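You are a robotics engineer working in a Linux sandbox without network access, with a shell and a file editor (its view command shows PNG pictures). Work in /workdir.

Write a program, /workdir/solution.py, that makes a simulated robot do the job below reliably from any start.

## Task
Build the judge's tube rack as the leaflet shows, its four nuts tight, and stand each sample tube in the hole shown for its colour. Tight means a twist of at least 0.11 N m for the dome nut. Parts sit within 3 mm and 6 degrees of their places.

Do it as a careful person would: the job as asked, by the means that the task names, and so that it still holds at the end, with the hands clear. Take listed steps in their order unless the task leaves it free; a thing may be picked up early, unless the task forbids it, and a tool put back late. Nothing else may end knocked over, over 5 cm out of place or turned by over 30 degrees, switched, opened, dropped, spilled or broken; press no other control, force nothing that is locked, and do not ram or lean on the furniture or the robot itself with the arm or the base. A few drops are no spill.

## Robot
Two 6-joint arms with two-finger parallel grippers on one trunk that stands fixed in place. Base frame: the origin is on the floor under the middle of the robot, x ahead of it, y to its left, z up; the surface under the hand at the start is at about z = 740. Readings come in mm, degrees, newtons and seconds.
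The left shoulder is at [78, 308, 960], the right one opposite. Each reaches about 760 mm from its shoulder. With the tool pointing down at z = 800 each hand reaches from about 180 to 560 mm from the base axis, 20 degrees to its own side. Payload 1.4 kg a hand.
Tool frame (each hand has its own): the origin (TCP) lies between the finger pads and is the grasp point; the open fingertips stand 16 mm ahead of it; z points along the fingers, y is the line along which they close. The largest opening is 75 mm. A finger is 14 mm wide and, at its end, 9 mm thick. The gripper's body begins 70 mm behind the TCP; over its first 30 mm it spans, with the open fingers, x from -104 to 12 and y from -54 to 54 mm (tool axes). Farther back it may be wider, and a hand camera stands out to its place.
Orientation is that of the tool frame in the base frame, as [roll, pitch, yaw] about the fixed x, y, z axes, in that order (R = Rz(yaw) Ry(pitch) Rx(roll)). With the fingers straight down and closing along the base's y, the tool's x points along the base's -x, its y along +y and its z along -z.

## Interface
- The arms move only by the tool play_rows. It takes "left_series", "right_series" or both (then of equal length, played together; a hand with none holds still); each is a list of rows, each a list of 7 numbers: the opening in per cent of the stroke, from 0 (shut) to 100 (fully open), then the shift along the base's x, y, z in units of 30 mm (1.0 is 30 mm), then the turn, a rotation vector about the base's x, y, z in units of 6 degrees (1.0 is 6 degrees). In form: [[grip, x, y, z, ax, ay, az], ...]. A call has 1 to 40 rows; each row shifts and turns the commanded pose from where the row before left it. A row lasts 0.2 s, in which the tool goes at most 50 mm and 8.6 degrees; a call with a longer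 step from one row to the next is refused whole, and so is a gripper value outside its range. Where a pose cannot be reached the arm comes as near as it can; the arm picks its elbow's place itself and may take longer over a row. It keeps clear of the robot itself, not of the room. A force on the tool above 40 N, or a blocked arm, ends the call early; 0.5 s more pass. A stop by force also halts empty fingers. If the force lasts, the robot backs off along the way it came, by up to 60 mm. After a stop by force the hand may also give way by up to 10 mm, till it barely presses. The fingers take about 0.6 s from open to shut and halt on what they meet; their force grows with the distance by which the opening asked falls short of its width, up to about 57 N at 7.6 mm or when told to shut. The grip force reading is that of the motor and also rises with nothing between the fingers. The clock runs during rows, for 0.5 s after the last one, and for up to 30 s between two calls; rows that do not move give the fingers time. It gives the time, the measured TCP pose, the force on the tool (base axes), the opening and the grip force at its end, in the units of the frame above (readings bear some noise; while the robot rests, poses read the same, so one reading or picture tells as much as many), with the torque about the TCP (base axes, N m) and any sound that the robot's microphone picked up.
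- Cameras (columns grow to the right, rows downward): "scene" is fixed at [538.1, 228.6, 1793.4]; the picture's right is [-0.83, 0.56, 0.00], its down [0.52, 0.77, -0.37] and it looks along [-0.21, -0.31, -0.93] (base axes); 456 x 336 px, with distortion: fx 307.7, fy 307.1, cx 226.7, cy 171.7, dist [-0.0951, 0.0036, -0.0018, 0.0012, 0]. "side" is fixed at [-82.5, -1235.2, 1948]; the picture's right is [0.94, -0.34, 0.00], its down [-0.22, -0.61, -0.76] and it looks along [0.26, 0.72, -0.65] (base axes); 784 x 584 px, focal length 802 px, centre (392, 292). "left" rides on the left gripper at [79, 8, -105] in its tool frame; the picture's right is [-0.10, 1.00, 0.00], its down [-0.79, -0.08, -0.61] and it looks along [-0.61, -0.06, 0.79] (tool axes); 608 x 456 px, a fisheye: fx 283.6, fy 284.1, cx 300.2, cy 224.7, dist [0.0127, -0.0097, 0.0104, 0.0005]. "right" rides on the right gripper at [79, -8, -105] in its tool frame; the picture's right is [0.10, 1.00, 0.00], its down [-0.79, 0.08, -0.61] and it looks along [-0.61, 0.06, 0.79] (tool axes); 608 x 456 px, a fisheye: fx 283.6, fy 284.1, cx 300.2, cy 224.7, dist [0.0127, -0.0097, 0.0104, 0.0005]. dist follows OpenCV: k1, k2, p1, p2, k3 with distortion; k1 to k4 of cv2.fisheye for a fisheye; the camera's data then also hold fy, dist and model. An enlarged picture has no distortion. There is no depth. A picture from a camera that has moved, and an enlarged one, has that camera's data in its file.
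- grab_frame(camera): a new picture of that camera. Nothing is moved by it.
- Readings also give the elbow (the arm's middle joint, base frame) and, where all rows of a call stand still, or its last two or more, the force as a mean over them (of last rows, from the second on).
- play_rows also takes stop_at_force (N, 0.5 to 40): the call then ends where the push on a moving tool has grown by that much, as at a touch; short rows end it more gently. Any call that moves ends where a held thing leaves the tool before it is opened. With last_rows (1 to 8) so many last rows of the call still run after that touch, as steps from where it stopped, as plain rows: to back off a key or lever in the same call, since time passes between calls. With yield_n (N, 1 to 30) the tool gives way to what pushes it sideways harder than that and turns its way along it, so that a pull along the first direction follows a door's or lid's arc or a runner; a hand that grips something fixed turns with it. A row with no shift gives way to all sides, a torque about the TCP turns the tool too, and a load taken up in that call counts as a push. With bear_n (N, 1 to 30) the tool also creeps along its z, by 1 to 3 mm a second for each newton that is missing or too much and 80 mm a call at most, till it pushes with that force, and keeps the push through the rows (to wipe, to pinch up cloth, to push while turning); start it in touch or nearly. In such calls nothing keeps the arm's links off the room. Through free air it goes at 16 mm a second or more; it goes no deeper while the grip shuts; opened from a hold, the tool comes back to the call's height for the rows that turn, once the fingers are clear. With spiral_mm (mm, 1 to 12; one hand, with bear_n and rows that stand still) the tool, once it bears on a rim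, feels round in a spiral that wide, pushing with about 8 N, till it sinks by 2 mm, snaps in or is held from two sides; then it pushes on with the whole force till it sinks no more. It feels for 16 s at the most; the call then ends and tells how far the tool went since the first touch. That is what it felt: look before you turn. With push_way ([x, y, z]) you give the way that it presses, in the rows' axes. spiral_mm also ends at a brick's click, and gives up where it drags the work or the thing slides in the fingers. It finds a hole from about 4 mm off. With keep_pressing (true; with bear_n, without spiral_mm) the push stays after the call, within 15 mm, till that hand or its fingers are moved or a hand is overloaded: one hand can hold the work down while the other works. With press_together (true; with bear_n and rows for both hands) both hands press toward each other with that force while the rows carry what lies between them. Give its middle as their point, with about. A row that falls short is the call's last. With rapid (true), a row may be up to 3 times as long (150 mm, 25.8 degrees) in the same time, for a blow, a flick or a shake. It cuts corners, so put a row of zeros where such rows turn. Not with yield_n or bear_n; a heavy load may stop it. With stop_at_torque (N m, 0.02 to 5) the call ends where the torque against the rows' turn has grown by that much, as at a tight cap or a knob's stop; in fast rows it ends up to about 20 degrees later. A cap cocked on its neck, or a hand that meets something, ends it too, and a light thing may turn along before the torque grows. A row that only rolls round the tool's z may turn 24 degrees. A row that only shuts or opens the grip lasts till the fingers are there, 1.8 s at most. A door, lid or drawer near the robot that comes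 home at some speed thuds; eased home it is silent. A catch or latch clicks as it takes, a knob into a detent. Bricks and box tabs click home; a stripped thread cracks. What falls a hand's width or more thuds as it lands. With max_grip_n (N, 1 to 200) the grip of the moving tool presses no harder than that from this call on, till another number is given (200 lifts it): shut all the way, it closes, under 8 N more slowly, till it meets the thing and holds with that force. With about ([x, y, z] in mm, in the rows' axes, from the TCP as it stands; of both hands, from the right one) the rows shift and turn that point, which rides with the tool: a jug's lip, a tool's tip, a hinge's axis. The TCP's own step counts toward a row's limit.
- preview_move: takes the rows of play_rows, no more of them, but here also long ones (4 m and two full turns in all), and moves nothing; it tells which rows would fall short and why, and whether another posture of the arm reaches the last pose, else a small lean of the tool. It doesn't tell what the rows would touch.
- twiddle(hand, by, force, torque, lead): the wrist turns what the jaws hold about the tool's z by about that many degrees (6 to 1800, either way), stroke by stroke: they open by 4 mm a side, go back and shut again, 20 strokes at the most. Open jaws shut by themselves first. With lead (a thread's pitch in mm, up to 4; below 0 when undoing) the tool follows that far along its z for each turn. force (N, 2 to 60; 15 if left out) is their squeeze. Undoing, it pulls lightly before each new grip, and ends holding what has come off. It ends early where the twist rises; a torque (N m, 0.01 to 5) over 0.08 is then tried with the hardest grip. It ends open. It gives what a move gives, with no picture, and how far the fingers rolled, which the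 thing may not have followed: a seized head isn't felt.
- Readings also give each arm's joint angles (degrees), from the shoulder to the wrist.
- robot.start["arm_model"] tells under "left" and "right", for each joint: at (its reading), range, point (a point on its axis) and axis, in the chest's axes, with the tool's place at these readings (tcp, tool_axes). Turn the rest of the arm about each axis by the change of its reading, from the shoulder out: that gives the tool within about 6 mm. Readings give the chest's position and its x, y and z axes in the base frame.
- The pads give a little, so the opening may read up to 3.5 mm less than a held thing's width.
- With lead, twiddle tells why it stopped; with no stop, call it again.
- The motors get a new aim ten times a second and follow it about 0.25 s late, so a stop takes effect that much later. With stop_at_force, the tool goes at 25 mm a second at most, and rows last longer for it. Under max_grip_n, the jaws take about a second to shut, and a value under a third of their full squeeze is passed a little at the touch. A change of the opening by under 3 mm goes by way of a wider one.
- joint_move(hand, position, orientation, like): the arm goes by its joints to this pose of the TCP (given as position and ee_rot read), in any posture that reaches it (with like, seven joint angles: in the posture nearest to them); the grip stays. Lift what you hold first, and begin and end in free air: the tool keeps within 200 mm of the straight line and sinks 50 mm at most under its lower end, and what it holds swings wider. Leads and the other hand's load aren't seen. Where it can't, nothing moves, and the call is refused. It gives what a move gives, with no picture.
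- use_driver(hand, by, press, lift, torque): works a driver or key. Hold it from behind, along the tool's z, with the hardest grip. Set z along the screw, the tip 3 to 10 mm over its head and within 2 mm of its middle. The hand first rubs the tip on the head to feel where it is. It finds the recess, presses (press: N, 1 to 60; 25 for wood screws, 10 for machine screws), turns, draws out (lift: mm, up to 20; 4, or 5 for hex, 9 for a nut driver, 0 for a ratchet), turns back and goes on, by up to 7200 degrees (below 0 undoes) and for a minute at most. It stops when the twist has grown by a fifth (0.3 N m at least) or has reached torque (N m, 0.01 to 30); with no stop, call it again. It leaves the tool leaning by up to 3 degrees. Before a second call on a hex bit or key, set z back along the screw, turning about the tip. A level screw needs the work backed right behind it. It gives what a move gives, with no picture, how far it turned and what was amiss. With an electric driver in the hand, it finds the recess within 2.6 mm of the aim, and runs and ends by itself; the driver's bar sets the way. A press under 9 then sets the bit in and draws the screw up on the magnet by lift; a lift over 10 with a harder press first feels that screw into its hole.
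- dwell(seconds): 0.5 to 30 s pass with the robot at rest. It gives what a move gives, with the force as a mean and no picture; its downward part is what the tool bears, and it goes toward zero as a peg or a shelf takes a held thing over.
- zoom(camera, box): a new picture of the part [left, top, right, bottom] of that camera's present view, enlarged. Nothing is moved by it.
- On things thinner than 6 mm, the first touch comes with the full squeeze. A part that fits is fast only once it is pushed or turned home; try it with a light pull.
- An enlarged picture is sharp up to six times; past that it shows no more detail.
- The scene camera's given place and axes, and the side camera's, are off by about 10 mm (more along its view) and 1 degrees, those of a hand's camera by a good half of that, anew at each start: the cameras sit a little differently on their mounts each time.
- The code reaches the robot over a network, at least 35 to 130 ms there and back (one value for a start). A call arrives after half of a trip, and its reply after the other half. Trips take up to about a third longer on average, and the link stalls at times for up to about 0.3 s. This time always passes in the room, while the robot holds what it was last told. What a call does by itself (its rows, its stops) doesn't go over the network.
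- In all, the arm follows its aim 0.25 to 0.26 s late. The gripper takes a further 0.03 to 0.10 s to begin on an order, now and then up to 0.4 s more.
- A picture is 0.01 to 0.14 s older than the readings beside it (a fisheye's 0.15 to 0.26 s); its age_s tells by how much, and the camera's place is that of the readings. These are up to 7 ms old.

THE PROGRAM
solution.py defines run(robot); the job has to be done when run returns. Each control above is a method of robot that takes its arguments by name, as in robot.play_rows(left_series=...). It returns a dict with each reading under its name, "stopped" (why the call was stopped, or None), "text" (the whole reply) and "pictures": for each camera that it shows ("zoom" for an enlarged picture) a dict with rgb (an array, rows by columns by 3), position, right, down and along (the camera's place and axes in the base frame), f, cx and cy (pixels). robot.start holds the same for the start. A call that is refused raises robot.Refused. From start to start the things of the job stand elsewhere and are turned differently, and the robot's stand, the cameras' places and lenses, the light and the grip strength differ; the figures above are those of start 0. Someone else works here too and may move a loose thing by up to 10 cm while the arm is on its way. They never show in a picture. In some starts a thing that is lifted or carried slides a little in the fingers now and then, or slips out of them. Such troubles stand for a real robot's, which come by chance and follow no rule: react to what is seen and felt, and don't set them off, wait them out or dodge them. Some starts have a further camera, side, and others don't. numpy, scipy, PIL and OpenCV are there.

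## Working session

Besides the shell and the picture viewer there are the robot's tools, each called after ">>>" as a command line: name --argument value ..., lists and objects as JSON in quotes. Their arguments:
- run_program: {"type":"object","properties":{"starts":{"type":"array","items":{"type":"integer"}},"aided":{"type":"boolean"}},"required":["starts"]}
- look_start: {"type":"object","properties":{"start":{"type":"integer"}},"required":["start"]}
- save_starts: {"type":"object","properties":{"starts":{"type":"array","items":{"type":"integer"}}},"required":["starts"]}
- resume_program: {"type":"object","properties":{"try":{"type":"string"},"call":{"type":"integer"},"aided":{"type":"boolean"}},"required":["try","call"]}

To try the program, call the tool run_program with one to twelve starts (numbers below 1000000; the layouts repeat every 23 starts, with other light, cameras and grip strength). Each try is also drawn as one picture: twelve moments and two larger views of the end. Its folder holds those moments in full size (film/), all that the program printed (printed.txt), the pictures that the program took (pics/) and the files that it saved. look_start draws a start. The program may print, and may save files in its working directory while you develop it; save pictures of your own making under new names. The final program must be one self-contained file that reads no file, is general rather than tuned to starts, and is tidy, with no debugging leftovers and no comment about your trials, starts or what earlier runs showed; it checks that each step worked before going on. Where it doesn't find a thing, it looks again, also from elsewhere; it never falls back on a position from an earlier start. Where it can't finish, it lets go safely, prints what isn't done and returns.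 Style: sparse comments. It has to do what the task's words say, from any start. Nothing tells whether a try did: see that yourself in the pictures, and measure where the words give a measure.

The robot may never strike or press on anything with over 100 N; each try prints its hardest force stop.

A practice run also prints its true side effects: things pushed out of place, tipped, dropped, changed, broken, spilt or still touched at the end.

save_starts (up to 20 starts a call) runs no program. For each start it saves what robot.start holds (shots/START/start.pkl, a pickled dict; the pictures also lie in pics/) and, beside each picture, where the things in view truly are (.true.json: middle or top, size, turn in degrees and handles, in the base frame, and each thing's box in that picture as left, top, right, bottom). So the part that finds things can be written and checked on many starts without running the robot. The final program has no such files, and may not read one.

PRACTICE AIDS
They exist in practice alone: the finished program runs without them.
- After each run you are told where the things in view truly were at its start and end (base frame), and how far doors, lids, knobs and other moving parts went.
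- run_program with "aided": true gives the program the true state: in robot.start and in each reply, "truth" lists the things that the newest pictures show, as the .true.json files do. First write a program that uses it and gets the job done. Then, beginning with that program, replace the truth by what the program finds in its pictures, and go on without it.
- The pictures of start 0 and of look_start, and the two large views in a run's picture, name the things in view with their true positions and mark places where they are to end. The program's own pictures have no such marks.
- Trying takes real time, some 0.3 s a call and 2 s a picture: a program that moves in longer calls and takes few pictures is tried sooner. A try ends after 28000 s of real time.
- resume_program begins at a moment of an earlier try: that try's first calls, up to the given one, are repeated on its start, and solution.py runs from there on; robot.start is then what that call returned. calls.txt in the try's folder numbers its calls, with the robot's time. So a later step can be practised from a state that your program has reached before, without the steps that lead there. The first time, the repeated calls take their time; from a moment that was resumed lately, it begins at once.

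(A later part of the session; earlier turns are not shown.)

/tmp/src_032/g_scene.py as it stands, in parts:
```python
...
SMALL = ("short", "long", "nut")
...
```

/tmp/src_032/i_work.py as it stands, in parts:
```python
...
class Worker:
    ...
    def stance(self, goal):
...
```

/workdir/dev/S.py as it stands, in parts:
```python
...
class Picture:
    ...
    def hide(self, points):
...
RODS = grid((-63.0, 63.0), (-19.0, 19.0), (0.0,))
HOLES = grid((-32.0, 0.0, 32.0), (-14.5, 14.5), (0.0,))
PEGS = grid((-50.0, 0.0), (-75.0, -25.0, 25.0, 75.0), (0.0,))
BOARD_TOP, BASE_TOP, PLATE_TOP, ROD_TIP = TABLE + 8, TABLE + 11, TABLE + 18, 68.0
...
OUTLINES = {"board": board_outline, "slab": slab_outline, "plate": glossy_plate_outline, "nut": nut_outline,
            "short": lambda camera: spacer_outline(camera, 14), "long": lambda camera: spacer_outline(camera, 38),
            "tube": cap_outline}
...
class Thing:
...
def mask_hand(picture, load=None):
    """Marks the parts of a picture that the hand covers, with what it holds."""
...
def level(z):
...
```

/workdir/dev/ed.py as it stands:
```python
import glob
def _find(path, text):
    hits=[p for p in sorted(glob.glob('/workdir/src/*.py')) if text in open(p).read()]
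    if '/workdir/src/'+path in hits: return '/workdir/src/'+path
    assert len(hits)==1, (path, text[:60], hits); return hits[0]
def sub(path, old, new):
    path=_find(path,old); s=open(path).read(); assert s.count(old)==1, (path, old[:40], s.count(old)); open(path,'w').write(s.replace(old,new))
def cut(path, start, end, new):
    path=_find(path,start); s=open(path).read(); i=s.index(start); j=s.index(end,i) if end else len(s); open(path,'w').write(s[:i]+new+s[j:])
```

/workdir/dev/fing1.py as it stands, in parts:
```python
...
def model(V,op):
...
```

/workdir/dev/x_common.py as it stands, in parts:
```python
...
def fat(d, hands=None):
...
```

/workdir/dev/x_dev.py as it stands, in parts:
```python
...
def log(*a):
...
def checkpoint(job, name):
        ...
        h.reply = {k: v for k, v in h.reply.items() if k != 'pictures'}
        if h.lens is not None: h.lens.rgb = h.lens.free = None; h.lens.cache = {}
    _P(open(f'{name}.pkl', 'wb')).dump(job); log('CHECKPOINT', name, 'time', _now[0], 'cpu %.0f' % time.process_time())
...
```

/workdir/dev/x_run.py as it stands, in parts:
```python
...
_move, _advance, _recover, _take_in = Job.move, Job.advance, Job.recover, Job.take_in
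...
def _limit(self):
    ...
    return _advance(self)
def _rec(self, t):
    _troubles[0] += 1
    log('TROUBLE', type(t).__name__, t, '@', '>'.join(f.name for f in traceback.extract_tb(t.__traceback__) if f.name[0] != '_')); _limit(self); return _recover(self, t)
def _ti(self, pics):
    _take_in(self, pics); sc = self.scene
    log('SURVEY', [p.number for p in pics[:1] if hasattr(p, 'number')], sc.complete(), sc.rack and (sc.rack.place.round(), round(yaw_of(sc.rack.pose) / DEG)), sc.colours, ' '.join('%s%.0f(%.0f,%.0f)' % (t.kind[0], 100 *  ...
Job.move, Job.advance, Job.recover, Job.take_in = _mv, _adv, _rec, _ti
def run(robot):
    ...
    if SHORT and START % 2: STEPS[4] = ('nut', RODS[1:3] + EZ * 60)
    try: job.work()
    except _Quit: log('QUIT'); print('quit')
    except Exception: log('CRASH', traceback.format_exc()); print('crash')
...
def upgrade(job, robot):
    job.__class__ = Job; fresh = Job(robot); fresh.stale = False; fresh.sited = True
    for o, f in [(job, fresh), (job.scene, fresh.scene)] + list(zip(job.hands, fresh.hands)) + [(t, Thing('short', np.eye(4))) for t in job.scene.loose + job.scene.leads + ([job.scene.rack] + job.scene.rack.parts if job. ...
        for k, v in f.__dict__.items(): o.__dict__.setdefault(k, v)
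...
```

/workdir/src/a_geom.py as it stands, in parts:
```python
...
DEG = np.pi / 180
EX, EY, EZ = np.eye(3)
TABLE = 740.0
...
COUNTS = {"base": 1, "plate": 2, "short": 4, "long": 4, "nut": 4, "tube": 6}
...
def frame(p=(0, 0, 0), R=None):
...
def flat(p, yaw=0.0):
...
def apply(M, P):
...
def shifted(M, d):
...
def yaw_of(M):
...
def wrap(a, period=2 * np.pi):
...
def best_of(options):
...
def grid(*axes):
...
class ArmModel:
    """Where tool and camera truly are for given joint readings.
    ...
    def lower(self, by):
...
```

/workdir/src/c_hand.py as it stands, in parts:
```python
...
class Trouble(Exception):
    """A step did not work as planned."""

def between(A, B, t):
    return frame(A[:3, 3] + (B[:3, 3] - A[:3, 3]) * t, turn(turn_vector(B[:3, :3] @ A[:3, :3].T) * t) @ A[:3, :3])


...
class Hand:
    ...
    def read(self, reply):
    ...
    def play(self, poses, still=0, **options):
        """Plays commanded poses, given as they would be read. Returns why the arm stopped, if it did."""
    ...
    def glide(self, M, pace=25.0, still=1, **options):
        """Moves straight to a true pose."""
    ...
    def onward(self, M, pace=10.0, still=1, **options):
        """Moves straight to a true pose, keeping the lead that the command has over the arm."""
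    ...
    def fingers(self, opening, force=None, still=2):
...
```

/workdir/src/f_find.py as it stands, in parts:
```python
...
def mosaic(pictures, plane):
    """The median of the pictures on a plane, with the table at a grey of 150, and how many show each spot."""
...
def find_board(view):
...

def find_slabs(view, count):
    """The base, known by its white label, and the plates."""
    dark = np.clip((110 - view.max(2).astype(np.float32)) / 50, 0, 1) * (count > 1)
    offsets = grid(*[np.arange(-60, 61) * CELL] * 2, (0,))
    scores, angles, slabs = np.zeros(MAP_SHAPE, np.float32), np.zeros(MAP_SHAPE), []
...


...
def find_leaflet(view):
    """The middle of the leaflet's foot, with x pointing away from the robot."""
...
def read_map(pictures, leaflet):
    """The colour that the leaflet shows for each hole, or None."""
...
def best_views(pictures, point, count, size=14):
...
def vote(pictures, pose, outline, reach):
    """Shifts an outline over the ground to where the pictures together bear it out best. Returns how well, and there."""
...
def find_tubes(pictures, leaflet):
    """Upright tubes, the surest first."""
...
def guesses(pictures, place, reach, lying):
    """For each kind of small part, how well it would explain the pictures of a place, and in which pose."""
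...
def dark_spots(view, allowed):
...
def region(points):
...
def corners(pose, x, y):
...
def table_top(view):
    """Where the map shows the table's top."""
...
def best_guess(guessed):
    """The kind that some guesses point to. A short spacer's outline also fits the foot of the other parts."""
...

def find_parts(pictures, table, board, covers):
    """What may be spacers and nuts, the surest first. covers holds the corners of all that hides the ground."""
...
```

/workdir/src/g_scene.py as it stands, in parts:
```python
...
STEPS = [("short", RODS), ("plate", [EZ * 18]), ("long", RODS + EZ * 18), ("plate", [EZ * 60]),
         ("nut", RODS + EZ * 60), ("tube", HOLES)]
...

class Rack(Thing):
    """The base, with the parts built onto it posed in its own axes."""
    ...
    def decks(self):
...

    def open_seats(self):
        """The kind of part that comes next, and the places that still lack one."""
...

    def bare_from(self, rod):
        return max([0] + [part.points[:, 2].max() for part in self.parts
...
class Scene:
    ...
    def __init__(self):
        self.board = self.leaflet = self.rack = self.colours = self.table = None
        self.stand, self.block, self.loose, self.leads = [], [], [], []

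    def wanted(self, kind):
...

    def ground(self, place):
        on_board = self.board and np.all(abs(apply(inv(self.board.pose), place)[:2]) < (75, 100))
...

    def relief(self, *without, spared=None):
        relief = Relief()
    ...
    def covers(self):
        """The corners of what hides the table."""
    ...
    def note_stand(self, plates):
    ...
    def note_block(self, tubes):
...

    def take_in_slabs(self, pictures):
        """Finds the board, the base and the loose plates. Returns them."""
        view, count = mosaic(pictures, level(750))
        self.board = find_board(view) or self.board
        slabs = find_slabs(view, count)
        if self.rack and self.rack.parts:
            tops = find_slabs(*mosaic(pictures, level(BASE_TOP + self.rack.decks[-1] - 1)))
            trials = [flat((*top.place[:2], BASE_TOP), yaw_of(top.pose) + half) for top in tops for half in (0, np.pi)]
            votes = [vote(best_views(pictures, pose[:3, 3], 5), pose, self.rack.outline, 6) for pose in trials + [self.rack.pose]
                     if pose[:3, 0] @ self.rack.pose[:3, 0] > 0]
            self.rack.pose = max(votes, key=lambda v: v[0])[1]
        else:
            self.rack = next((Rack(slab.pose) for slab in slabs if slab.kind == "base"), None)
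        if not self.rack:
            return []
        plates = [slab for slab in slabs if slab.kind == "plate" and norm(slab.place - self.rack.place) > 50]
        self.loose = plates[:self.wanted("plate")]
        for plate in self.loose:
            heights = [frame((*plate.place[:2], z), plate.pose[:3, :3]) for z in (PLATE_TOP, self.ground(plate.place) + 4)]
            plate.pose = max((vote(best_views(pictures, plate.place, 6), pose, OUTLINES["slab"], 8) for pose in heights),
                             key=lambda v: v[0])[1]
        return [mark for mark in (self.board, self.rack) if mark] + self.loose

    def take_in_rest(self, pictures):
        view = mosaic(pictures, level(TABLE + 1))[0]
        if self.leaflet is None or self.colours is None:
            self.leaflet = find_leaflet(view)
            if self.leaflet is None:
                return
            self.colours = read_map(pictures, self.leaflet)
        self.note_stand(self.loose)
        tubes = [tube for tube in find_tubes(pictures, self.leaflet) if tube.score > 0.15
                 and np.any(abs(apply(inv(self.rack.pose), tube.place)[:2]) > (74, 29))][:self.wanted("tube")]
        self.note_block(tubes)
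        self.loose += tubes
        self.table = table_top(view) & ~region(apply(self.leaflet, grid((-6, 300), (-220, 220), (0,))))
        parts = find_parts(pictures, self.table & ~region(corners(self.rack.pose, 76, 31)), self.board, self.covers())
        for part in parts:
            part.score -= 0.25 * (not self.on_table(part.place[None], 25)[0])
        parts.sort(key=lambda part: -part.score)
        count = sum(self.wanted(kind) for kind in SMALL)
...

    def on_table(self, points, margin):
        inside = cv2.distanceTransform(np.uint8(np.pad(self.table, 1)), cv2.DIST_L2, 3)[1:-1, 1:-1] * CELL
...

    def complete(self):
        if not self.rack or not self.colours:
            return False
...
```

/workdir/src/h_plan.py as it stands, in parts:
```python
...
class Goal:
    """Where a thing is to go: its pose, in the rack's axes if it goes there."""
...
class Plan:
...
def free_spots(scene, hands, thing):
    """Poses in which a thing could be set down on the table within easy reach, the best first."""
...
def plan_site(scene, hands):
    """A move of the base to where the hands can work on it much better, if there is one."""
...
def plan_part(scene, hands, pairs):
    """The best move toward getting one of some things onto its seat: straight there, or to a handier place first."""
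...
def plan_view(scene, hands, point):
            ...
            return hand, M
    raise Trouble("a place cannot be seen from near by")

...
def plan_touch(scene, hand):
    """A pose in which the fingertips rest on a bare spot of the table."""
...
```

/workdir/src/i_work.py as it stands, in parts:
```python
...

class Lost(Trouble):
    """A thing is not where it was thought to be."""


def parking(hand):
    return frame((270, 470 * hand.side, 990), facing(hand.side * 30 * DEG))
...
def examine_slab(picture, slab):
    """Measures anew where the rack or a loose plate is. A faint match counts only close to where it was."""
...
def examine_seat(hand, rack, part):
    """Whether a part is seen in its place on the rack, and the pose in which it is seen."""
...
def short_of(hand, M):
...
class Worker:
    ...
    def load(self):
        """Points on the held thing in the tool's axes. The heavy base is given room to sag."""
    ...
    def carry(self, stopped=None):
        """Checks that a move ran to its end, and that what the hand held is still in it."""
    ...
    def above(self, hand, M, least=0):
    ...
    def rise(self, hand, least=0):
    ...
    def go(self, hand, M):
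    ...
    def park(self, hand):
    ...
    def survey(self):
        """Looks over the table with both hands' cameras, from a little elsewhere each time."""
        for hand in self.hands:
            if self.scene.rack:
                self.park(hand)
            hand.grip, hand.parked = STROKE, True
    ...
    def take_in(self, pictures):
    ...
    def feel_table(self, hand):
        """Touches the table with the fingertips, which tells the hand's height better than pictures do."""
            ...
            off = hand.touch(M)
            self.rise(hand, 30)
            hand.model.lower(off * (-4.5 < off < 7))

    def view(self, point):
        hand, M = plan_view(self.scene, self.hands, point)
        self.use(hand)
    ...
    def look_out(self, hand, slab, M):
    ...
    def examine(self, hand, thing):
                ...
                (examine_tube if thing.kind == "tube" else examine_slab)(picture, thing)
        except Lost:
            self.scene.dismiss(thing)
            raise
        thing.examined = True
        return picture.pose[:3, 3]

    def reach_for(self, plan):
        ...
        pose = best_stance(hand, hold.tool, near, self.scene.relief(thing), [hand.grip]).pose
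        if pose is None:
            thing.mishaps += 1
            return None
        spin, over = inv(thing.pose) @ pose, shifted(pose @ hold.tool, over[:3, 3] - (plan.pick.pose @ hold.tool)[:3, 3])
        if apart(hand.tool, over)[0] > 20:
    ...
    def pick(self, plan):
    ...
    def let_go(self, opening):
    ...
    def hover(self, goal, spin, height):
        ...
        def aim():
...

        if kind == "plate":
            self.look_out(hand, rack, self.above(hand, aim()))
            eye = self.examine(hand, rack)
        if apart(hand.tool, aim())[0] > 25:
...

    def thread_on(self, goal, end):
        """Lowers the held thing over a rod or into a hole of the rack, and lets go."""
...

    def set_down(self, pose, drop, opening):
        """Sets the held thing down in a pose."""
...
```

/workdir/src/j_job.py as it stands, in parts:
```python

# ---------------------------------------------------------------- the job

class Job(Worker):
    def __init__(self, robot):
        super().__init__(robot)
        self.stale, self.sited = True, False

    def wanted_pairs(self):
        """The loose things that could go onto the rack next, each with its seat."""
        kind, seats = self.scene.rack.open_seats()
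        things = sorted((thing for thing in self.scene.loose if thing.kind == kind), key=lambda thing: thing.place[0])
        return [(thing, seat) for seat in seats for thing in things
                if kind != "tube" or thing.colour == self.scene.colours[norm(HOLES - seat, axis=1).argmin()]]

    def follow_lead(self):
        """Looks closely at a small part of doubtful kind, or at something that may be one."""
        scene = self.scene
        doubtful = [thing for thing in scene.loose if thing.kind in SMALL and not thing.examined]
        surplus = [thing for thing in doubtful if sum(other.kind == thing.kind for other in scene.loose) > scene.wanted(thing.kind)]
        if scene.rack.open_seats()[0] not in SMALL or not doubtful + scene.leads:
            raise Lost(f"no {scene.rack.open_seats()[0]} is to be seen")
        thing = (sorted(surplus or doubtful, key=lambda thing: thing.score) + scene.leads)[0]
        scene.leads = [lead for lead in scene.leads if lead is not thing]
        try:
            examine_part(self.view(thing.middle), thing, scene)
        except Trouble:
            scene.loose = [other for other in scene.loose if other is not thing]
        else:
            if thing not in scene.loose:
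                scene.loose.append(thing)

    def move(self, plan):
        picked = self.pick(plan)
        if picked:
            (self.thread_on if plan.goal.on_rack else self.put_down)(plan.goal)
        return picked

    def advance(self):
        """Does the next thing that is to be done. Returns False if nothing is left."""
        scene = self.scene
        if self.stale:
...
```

```bash
cd /workdir; cat > /tmp/e5.py <<'EOF'
from ed import *
cut('f_find.py', 'def find_parts(', None, '''def covered(pictures, covers):
    """Copies of the pictures in which things, given by their corners, are marked as hiding the ground."""
    pictures = [copy.copy(picture) for picture in pictures]
    for picture, points in itertools.product(pictures, covers):
        if apply(inv(picture.pose), points)[:, 2].max() > 0:
            picture.hide(points)
    return pictures


def find_parts(pictures, z, bare, black=False):
    """What may be spacers and nuts on a ground at a height, where it is bare."""
    view, count = mosaic(pictures, level(z + 1))
    view[count == 0] = 130
    parts = []
    for spot, strength in dark_spots(255 - view if black else view, bare & (count > 0)):
        place = np.r_[spot, z]
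        views = best_views(pictures, place, 7, 4)
        if not views or any(norm(part.place - place) < 17 and part.score > 0.6 for part in parts):
            continue
        if vote(views[:4], frame(place), OUTLINES["short"], 5)[0] + strength / 200 > 0.45:
            guessed = guesses(views, place, 5, False)
            part = Thing(best_guess(guessed), guessed[best_guess(guessed)][1])
            part.score = guessed[part.kind][0] + min(strength, 45) / 150 - 0.2 / len(views) - 0.25 * black
            parts.append(part)
    return parts
''')
sub('f_find.py', 'def find_slabs(view, count):', 'def find_slabs(view, allowed):')
sub('f_find.py', '/ 50, 0, 1) * (count > 1)\n    offsets', '/ 50, 0, 1) * allowed\n    offsets')
sub('g_scene.py', 'self.stand, self.block, self.loose, self.leads = [], [], [], []', 'self.stand, self.block, self.loose, self.leads, self.blanks = [], [], [], [], []')
cut('g_scene.py', '    def ground(', '    def relief(', '''    def lacking(self, *kinds):
        """How many things of these kinds are neither on the rack nor known to lie about."""
        return sum(map(self.wanted, kinds)) - sum(thing.kind in kinds for thing in self.loose)

    def dismiss(self, thing):
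        """Forgets a thing that a close look did not bear out."""
        thing.examined = False
        self.loose = [other for other in self.loose if other is not thing]
        self.blanks.append(thing.middle)

    def dismissed(self, thing):
        return any(norm((thing.middle - blank)[:2]) < 8 for blank in self.blanks)

    def ground(self, place):
        if covers_place(self.rack.pose, 74, 29, place):
            return BASE_TOP + self.rack.decks[-1]
        return BOARD_TOP if self.board and covers_place(self.board.pose, 75, 100, place) else TABLE

''')
sub('g_scene.py', '''class Rack(Thing):''', '''def covers_place(pose, x, y, place):
    return np.all(abs(apply(inv(pose), place)[:2]) < (x, y))


class Rack(Thing):''')
cut('g_scene.py', '    def take_in_slabs(', '    def on_table(', '''    def take_in_slabs(self, pictures):
        """Finds the board, the base and the loose plates. Returns them."""
        view, count = mosaic(pictures, level(750))
        allowed = table_top(view) & (count > 1)
        self.board = find_board(view) or self.board
        slabs = find_slabs(view, allowed)
        if self.rack:
            self.find_rack(pictures, slabs, allowed)
        else:
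            self.rack = next((Rack(slab.pose) for slab in slabs if slab.kind == "base"), None)
            if not self.rack:
                return []
            self.rack.examined = True
        plates = [slab for slab in slabs if slab.kind == "plate" and norm(slab.place - self.rack.place) > 50]
        plates = plates[:self.wanted("plate")]
        for plate in plates:
            heights = [frame((*plate.place[:2], z), plate.pose[:3, :3]) for z in (PLATE_TOP, self.ground(plate.place) + 4)]
            plate.pose = best_of(vote(best_views(pictures, plate.place, 6), pose, slab_outline, 8) for pose in heights)[1]
        self.loose = plates + [thing for thing in self.loose if thing.kind in SMALL and thing.examined]
        return [mark for mark in (self.board, self.rack) if mark] + plates

    def find_rack(self, pictures, slabs, allowed):
        """Finds the rack again. With parts on it, it is taken not to have turned round."""
        rack, poses = self.rack, [slab.pose for slab in slabs if slab.kind == "base"]
        if rack.parts:
            tops = find_slabs(mosaic(pictures, level(BASE_TOP + rack.decks[-1] - 1))[0], allowed)
            poses = [flat((*top.place[:2], BASE_TOP), yaw_of(rack.pose) + wrap(yaw_of(top.pose) - yaw_of(rack.pose), np.pi))
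                     for top in tops]
        poses = [pose @ flat((0, 0, 0), a * DEG) for pose in poses for a in (-2, 0, 2)] + [rack.pose]
        score, pose = best_of(vote(best_views(pictures, pose[:3, 3], 5), pose, rack.outline, 6) for pose in poses)
        rack.examined = score > 0.4
        if rack.examined:
            rack.pose = pose

    def take_in_rest(self, pictures):
        view = mosaic(pictures, level(TABLE + 1))[0]
        if not self.colours:
            self.leaflet = find_leaflet(view)
            if self.leaflet is None:
                return
        self.table = table_top(view) & ~region(apply(self.leaflet, grid((-6, 300), (-220, 220), (0,))))
        known = [thing for thing in self.loose if thing.kind in SMALL]
        self.loose = [thing for thing in self.loose if thing.kind == "plate"]
        self.note_stand(self.loose)
        self.take_in_tubes(pictures)
        if not self.colours_agree():
            self.colours = read_map(pictures, self.leaflet) or self.colours
        self.leads = []
        if self.lacking(*SMALL):
            self.take_in_parts(pictures, known)

    def take_in_tubes(self, pictures):
        placed = [apply(self.rack.pose, part.place) for part in self.rack.parts if part.kind == "tube"]
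        tubes = [tube for tube in find_tubes(pictures, self.leaflet) if tube.score > (0.45 if self.dismissed(tube) else 0.1)
                 and all(norm(tube.place - place) > 17 for place in placed)][:self.wanted("tube")]
        self.note_block(tubes)
        self.loose += tubes

    def colours_agree(self):
        """Whether the tubes that stand about are those that the leaflet shows for the empty holes."""
        empty = self.rack.empty("tube", HOLES)
        return self.colours and sorted(map(self.colour_for, empty)) == sorted(t.colour for t in self.loose if t.kind == "tube")

    def colour_for(self, hole):
        return self.colours[norm(HOLES - hole, axis=1).argmin()]

    def take_in_parts(self, pictures, known):
        """Finds spacers and nuts. Those that are not clearly seen, nor known from a close look, are kept as leads."""
        rack, views = self.rack, covered(pictures, self.covers())
        table = self.table & ~region(corners(rack.pose, 76, 31))
        if self.board:
            board, pegs = self.board.pose, [region(corners(self.board.pose @ frame(peg), 6, 6)) for peg in PEGS]
            parts = find_parts(views, TABLE, table & ~region(corners(board, 75, 100)))
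            parts += find_parts(views, BOARD_TOP, region(corners(board, 73, 98)) & ~np.any(pegs, 0))
        else:
            parts = find_parts(views, TABLE, table)
        if rack.parts:
            rods = [region(corners(rack.pose @ frame(rod), 6, 6)) for rod in RODS]
            parts += find_parts(pictures, BASE_TOP + rack.decks[-1], region(corners(rack.pose, 71, 26)) & ~np.any(rods, 0), True)
        for part in parts:
            part.score -= 0.25 * (not self.on_table(part.place[None], 25)[0]) + 0.2 * self.dismissed(part)
        found = [thing for thing in known if any(norm((thing.middle - part.place)[:2]) < 12 for part in parts)]
        for part in sorted(parts, key=lambda part: -part.score):
            if all(norm((other.points - part.place)[:, :2], axis=1).min() > 8.5 for other in found):
                found.append(part)
        count = self.lacking(*SMALL)
        self.loose += [part for part in found[:count] if part.examined or part.score > 0.68]
        self.leads = [part for part in found[:count + 6] if part not in self.loose]

''')
cut('g_scene.py', '\n    def complete(', None, '')
cut('g_scene.py', '    def open_seats(', '    def bare_from(', '''    def empty(self, kind, seats):
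        return [seat for seat in seats if not any(part.kind == kind and norm(part.place - seat) < 1 for part in self.parts)]

    def open_seats(self):
        """The kind of part that comes next, and the places that still lack one, in the handiest order."""
        for kind, seats in STEPS:
            outward = 1 if kind == "nut" else -1
            seats = sorted(self.empty(kind, seats), key=lambda seat: abs(seat[0]) * 10 + outward * apply(self.pose, seat)[0])
            if seats:
                return kind, seats
        return None, []

''')
sub('i_work.py', '''        self.rise(hand, 30)
        hand.play([], 1)
        self.examine(hand, rack)
        nut.examined = examine_seat(hand, rack, nut)[0]
''', '''        nut.examined = True
        self.rise(hand, 30)
        hand.play([], 1)
        self.examine(hand, rack)
''')
sub('i_work.py', '''        except Lost:
            examine_slab(picture, bare)
            rack.pose = bare.pose
''', '''        except Lost:
            rack.examined = False
            examine_slab(picture, bare)
            rack.pose, rack.examined = bare.pose, True
''')
cut('i_work.py', '    def thread_on(', '    def set_down(', '''    def lower(self, seated):
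        """Lowers the held thing till the tool has a pose, and shifts it a little where it sticks."""
        hand = self.hand
        for aside in (0, 1.5, -1.5):
            stopped = hand.onward(shifted(seated, (aside, aside, 0)), 10, 2)
            self.carry()
            if not stopped and short_of(hand, seated) < 6:
                return
            hand.glide(shifted(seated, EZ * (short_of(hand, seated) + 4)), 10)

    def thread_on(self, goal, end):
        """Takes the held thing over a rod or into a hole of the rack, and lets go. If it slips, it may be there all the same."""
        hand, rack = self.hand, self.scene.rack
        part = Thing(goal.kind, goal.local)
        try:
            pose = self.seek(goal, inv(goal.pose) @ end.pose)
            if goal.kind != "nut":
                self.lower(shifted(pose @ inv(self.held), EZ * (end.drop + 1)))
            self.let_go(end.opening)
        finally:
            if self.thing is None:
                rack.parts.append(part)
        self.rise(hand, 30)
        if part.kind == "plate":
            self.look_out(hand, rack, hand.tool)
        hand.play([], 1)
        part.examined = examine_seat(hand, rack, part)[0]

''')
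sub('i_work.py', '''        if kind == "plate":
            self.look_out(hand, rack, self.above(hand, aim()))''', '''        if kind == "plate":
            self.rise(hand)
            self.look_out(hand, rack, self.above(hand, aim()))''')
sub('i_work.py', '''        if pose is None:
            thing.mishaps += 1
            return None
''', '''        if pose is None:
            return None
''')
sub('i_work.py', '''        if pose is None:
            return False
        for _ in range(3):''', '''        if pose is None:
            thing.mishaps += 1
            return False
        for _ in range(3):''')
sub('i_work.py', '''        if self.scene.rack:
            self.scene.take_in_slabs([mask_hand(picture) for picture in pictures])''', '''        if self.calibration.sightings and self.scene.rack:
            self.scene.take_in_slabs([mask_hand(picture) for picture in pictures])''') if 0 else None
open('/workdir/src/j_job.py','w').write('''

# ---------------------------------------------------------------- the job

class Job(Worker):
    def __init__(self, robot):
        super().__init__(robot)
        self.robot = robot
        self.stale, self.sited, self.troubled = True, False, False

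    def wanted_pairs(self):
        """The loose things that could go onto the rack next, each with its seat."""
        kind, seats = self.scene.rack.open_seats()
        things = sorted((thing for thing in self.scene.loose if thing.kind == kind), key=lambda thing: thing.place[0])
        return [(thing, seat) for seat in seats for thing in things if kind != "tube" or thing.colour == self.scene.colour_for(seat)]

    def inspect(self, part):
        """Looks closely at a small part of doubtful kind, or at something that may be one."""
        scene = self.scene
        scene.leads = [lead for lead in scene.leads if lead is not part]
        try:
            self.examine(self.view(part.middle), part)
        except Trouble:
            return scene.dismiss(part)
        if all(norm(other.middle - part.middle) > 8 for other in scene.loose):
            scene.loose.append(part)

    def search_for(self, kind):
        """Looks for a part that is needed among those that were taken for another kind."""
        scene = self.scene
        doubtful = [thing for thing in scene.loose if thing.kind in SMALL and not thing.examined]
        doubtful.sort(key=lambda thing: (scene.lacking(thing.kind) >= 0, thing.score))
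        if kind not in SMALL or not doubtful + scene.leads:
            raise Lost(f"no {kind} is to be had")
        self.inspect((doubtful + scene.leads)[0])

    def move(self, plan):
        if plan.thing.mishaps > 3 and plan.thing is not self.scene.rack:
            self.scene.dismiss(plan.thing)
            raise Lost(f"a {plan.thing.kind} cannot be picked up")
        picked = self.pick(plan)
        if picked and plan.goal.on_rack:
            self.thread_on(plan.goal, plan.end)
        elif picked:
            self.set_down(plan.end.pose, plan.end.drop, plan.end.opening)
        return picked

    def look_over(self):
        self.survey()
        scene = self.scene
        if not (scene.rack and scene.rack.examined and scene.colours):
            raise Lost("the base or the leaflet is not to be seen")
        self.stale = False

    def advance(self):
        """Does the next thing that is to be done. Returns False if nothing is left."""
        scene, rack = self.scene, self.scene.rack
        unsure = [part for part in rack.parts if not part.examined] if rack and rack.examined else []
        if unsure:
            self.confirm(unsure[0])
        elif self.stale:
            self.look_over()
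        elif not all(hand.grounded for hand in self.hands):
            self.feel_table(next(hand for hand in self.hands if not hand.grounded))
        elif scene.lacking(*SMALL) > 0 and scene.leads:
            self.inspect(scene.leads[0])
        elif not self.sited:
            plan = plan_site(scene, self.hands)
            self.sited = not plan.hand or rack.mishaps > 3 or self.move(plan)
        elif any(part.kind == "nut" and not part.tight for part in rack.parts):
            self.screw_down(next(part for part in rack.parts if part.kind == "nut" and not part.tight))
        elif not rack.open_seats()[1]:
            return False
        else:
            kind = rack.open_seats()[0]
            plan = plan_part(scene, self.hands, self.wanted_pairs()) if kind != "tube" or scene.colours_agree() else Plan()
            self.move(plan) if plan.hand else self.search_for(kind)
        return True

    def put_aside(self):
        """Sets the held thing down: a small part on a free spot if one can be reached, all else where it came from."""
        thing, taken = self.thing, self.taken
        for spot in free_spots(self.scene, self.hands, thing) if thing.kind in SMALL else ():
            end = Goal(self.scene, thing, spot).stance(self.hand, inv(self.held), self.gripped + 1, taken.hold.rough and thing.lying)
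            if end.pose is not None:
                return self.set_down(end.pose, end.drop, end.opening)
        self.set_down(taken.pick.pose, 1.5, taken.pick.opening)

    def recover(self):
        """Frees the hand after a step that went wrong, and makes it prefer other postures."""
        hand = self.hand
        if hand and not hand.parked:
            hand.shunned.append((hand.q, 1.0))
            if not self.thing and hand.grip == 0:
                hand.fingers(hand.opening + 9)
            self.rise(hand, 20)
        if self.thing:
            self.put_aside()
        self.troubled = False

    def progress(self):
        return sum(part.examined + part.tight for part in self.scene.rack.parts) if self.scene.rack else 0

    def work(self):
        """Goes on till all is done, or till setbacks pile up without progress."""
        setbacks, most = [], 0
        while setbacks.count(most) < 10 and len(setbacks) < 40:
            try:
                if self.troubled:
                    self.recover()
                elif not self.advance():
                    break
            except (Trouble, self.robot.Refused) as trouble:
                print("Setback:", trouble)
                self.troubled, self.stale = True, self.stale or isinstance(trouble, Lost)
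                setbacks.append(most)
            most = max(most, self.progress())

    def finish(self):
        """Leaves both hands empty and clear, and tells what is not done."""
        if self.troubled:
            with contextlib.suppress(Trouble):
                self.recover()
        if self.thing:
            self.hand.glide(shifted(self.hand.tool, -EZ * short_of_ground(self)), stop_at_force=10) if 0 else None
        for hand in self.hands:
            with contextlib.suppress(Trouble):
                self.park(hand)
        parts = self.scene.rack.parts if self.scene.rack else []
        for kind in ("short", "long", "plate", "nut", "tube"):
            done = sum(part.kind == kind and part.examined and (part.tight or kind != "nut") for part in parts)
            if done < COUNTS[kind]:
                print(f"Not done: {COUNTS[kind] - done} of the {NAMES[kind]}")


def run(robot):
    job = Job(robot)
    job.work()
    job.finish()
''')
EOF
PYTHONPATH=dev python3 /tmp/e5.py
```

```text
(no output)
```

```bash
cd /workdir; cat > /tmp/e6.py <<'EOF'
from ed import *
cut('j_job.py', '        if self.thing:\n            self.hand.glide(', '        for hand in self.hands:\n            with', '''        if self.thing:
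            height = apply(self.hand.tool, self.load)[:, 2].min() - TABLE
            with contextlib.suppress(Trouble):
                self.hand.glide(shifted(self.hand.tool, -EZ * height), stop_at_force=12)
            self.let_go(self.taken.pick.opening)
''')
sub('j_job.py', '''for kind in ("short", "long", "plate", "nut", "tube"):''', '''for kind, name in NAMES.items():''')
sub('j_job.py', '{NAMES[kind]}', '{name}')
sub('j_job.py', 'class Job(Worker):', '''NAMES = {"short": "short spacers", "long": "long spacers", "plate": "plates", "nut": "tight nuts", "tube": "tubes"}


class Job(Worker):''')
cut('j_job.py', '''        except Trouble:
            return scene.dismiss(part)''', '    def search_for', '''        except Lost:
            return scene.dismiss(part)
        taken = [other.middle for other in scene.loose] + list(apply(scene.rack.pose, RODS))
        if norm((taken - part.middle)[:, :2], axis=1).min() > 7:
            scene.loose.append(part)

''')
sub('i_work.py', '''class Lost(Trouble):
    """A thing is not where it was thought to be."""


''', '')
sub('c_hand.py', '''def between(''', '''class Lost(Trouble):
    """A thing is not where it was thought to be."""


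def between(''')
sub('h_plan.py', 'raise Trouble("a place cannot be seen', 'raise Lost("a place cannot be seen')
EOF
PYTHONPATH=dev python3 /tmp/e6.py
python3 - <<'EOF'
import re
s=open('/workdir/dev/x_run.py').read()
s=s.replace("sc.complete(), sc.rack and (sc.rack.place.round(), round(yaw_of(sc.rack.pose) / DEG))","sc.rack and (sc.rack.examined, sc.rack.place.round(), round(yaw_of(sc.rack.pose) / DEG))")
s=s.replace("""def _rec(self, t):
    _troubles[0] += 1
    log('TROUBLE', type(t).__name__, t, '@', '>'.join(f.name for f in traceback.extract_tb(t.__traceback__) if f.name[0] != '_')); _limit(self); return _recover(self, t)
""","""def _rec(self):
    _limit(self); return _recover(self)
_print = print
def print(*a, **k):
    if a and a[0] == 'Setback:':
        t = a[1]; _troubles[0] += 1
        log('TROUBLE', type(t).__name__, t, '@', '>'.join(f.name for f in traceback.extract_tb(t.__traceback__) if f.name[0] != '_'))
    _print(*a, **k)
_lower = ArmModel.lower
def _lw(self, by): log('LOWER %.1f' % by); _lower(self, by)
ArmModel.lower = _lw
""")
s=s.replace("try: job.work()\n","try: job.work(); job.finish()\n")
s=s.replace("fresh.sited = True\n","fresh.sited = True\n")
open('/workdir/dev/x_run.py','w').write(s)
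s=open('/workdir/dev/x_dev.py').read()
s=s.replace("h.lens.rgb = h.lens.free = None","h.lens.rgb = None")
open('/workdir/dev/x_dev.py','w').write(s)
EOF
python3 dev/build.py; cat > dev/t_scene2.py <<'EOF'
from t_lib import *
class FakeRobot:
    def __init__(s,n): s.start=pickle.load(open(f'/workdir/shots/{n%23}/start.pkl','rb'))
def pics_of(run,first,hands):
    out=[]
    for k in range(first,first+28):
        try: d=pickle.load(open(f'/workdir/runs/{run}/shots/{k}.pkl','rb'))
        except FileNotFoundError: break
        d['rgb']=cv2.imdecode(d['rgb'],1)
        if d['lens'] is not None: out.append(fat(d,hands))
    return out
def brief(sc): return ' '.join('%s%.0f'%(t.kind[0],100*t.score) for t in sc.loose)+' | '+' '.join('%s%.0f'%(t.kind[0],100*t.score) for t in sc.leads)
if __name__=='__main__':
  for n in map(int,sys.argv[1:]):
    job=Job(FakeRobot(n)); t=time.time(); pics=pics_of(f'032_start{n}',0,job.hands); job.take_in(pics); sc=job.scene
    print(n,sc.colours_agree(),brief(sc),'t%.0f'%(time.time()-t),[None if M is None else M[:3,3].round() for M in (plan_touch(sc,h) for h in job.hands)],flush=True)
    pickle.dump((sc,[h.model.scaled for h in job.hands]),open(f'scene{n}.pkl','wb'))
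EOF
cd dev; export OMP_NUM_THREADS=1 OPENBLAS_NUM_THREADS=1; (python3 t_scene2.py 46 47 48 50 51 53 > o1.txt 2>&1 & python3 t_scene2.py 55 58 59 61 63 68 > o2.txt 2>&1; wait); cat o1.txt o2.txt
```

```text
46 True p100 p100 t75 t67 t62 t59 t54 t45 l88 l88 s87 s86 l85 s81 n79 s78 n78 l76 n74 s70 | n44 s43 t26 [array([520., 180., 756.]), array([ 360., -180.,  756.])]
47 True p100 p100 t74 t67 t65 t62 t52 t47 l93 l92 l87 s86 s83 s82 n82 s82 n79 l78 n77 n77 | n45 n16 n13 t22 [array([400., 140., 756.]), array([ 440., -140.,  756.])]
48 True p100 p100 t85 t81 t75 t67 t62 t50 l98 l95 l94 s92 s92 n85 s85 n82 n82 s77 n75 | l60 n53 n50 s32 n28 t24 [array([420., 140., 756.]), array([ 500., -200.,  756.])]
50 True p100 p100 t82 t79 t71 t71 t68 t47 l98 s96 l95 l92 l91 n88 s87 n86 s84 s84 n82 n69 | n53 s51 n50 s49 n47 n44 t31 [array([420., 140., 756.]), array([ 520., -140.,  756.])]
51 True p100 p100 t79 t77 t67 t63 t50 t49 l94 l92 l91 s90 s86 s82 s81 n81 n80 n80 l80 n72 | s39 s32 n26 n26 s22 s21 t30 [array([360., 140., 756.]), array([360., -40., 756.])]
53 True p100 p100 t81 t77 t76 t72 t61 t48 l93 l92 s90 s90 l88 s86 n82 s82 n79 n78 l75 n72 | s45 n39 t30 [array([320., 100., 756.]), array([ 480., -140.,  756.])]
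55 True p100 p100 t83 t80 t79 t76 t52 t42 l99 l91 s91 l90 n88 l85 s85 s84 s83 n83 n81 n79 | n64 t27 [array([440., 100., 756.]), array([ 480., -140.,  756.])]
58 True p100 p100 t78 t66 t62 t36 t35 t30 l91 l90 l87 s85 n80 s79 s79 s78 s77 n77 n76 l73 | s43 s42 n38 n20 t23 [array([420., 160., 756.]), array([ 440., -240.,  756.])]
59 True p100 p100 t69 t69 t67 t63 t38 t31 l93 l86 l84 s82 s81 n81 s81 n80 n80 n78 l76 n72 | s47 n40 n37 s31 n31 s29 t28 [array([360., 140., 756.]), array([ 460., -180.,  756.])]
61 True p100 p100 t81 t71 t71 t70 t68 t42 l94 l94 l91 s90 s86 s84 l83 s83 n81 n80 n78 n78 | s50 n41 n38 s32 s31 s30 t32 [array([400.,  80., 756.]), array([ 420., -140.,  756.])]
63 True p100 p100 t82 t78 t61 t60 t59 t45 l97 l96 s91 s90 l87 n84 n84 n82 n81 s81 s75 | n65 n54 s43 s35 s34 n28 n28 t32 [array([320., 120., 756.]), array([ 420., -160.,  756.])]
68 True p100 p100 t78 t71 t60 t50 t40 t20 l94 l90 s90 l89 s86 l84 s84 n84 s82 n81 n80 n77 | n46 s30 n25 t27 [array([360., 120., 756.]), array([360., -80., 756.])]
```

```bash
cd /workdir; ls; ls dev | head -100; wc -l src/*; ls runs | tail -30
```

```text
dev
pics
runs
shots
solution.py
src
start0
S.py
T.py
build.py
cal0.pkl
cal0.py
cal1.pkl
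cal1.py
cal23.pkl
cal26.pkl
cal27.pkl
cal28.pkl
cal30.pkl
cal35.pkl
cal36.pkl
cal37.pkl
cal38.pkl
cal40.pkl
cal42.pkl
cal45.pkl
cal7.pkl
cases.pkl
ed.py
fing0.py
fing1.py
geo0.py
geo1.py
geo2.py
go.py
hand0.py
hand1.py
kin0.py
lay.py
leaf23.png
leaf26.png
leaf27.png
leaf28.png
leaf30.png
leaf35.png
leaf36.png
leaf37.png
leaf38.png
leaf40.png
leaf42.png
leaf45.png
lg.sh
lib0.py
m.png
m1.png
m13.png
m15.png
m2.png
m3.png
m9.png
mont.py
mos23.png
mos26.png
mos27.png
mos28.png
mos30.png
mos35.png
mos36.png
mos37.png
mos38.png
mos40.png
mos42.png
mos45.png
o1.txt
o2.txt
par.sh
rows23.pkl
rows26.pkl
rows27.pkl
rows28.pkl
rows30.pkl
rows36.pkl
scaled1.pkl
scaled13.pkl
scaled15.pkl
scaled2.pkl
scaled9.pkl
scene23.pkl
scene26.pkl
scene27.pkl
scene28.pkl
scene30.pkl
scene35.pkl
scene36.pkl
scene37.pkl
scene38.pkl
scene40.pkl
scene42.pkl
scene45.pkl
scene46.pkl
scene47.pkl
scene48.pkl
scene50.pkl
scene51.pkl
scene53.pkl
scene55.pkl
scene58.pkl
   213 src/a_geom.py
   346 src/b_vision.py
   158 src/c_hand.py
   139 src/d_room.py
   218 src/e_calib.py
   207 src/f_find.py
   229 src/g_scene.py
   376 src/h_plan.py
   559 src/i_work.py
   146 src/j_job.py
  2591 total
019_start42
019_start45
020_start23
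021_start26
022_start26
023_start26
024_start26
025_start26
026_start27
027_start27
028_start26
029_start26
030_start26
031_start26
032_start46
032_start47
032_start48
032_start50
032_start51
032_start53
032_start55
032_start58
032_start59
032_start61
032_start63
032_start68
033_start23
033_start26
033_start27
033_start28
```

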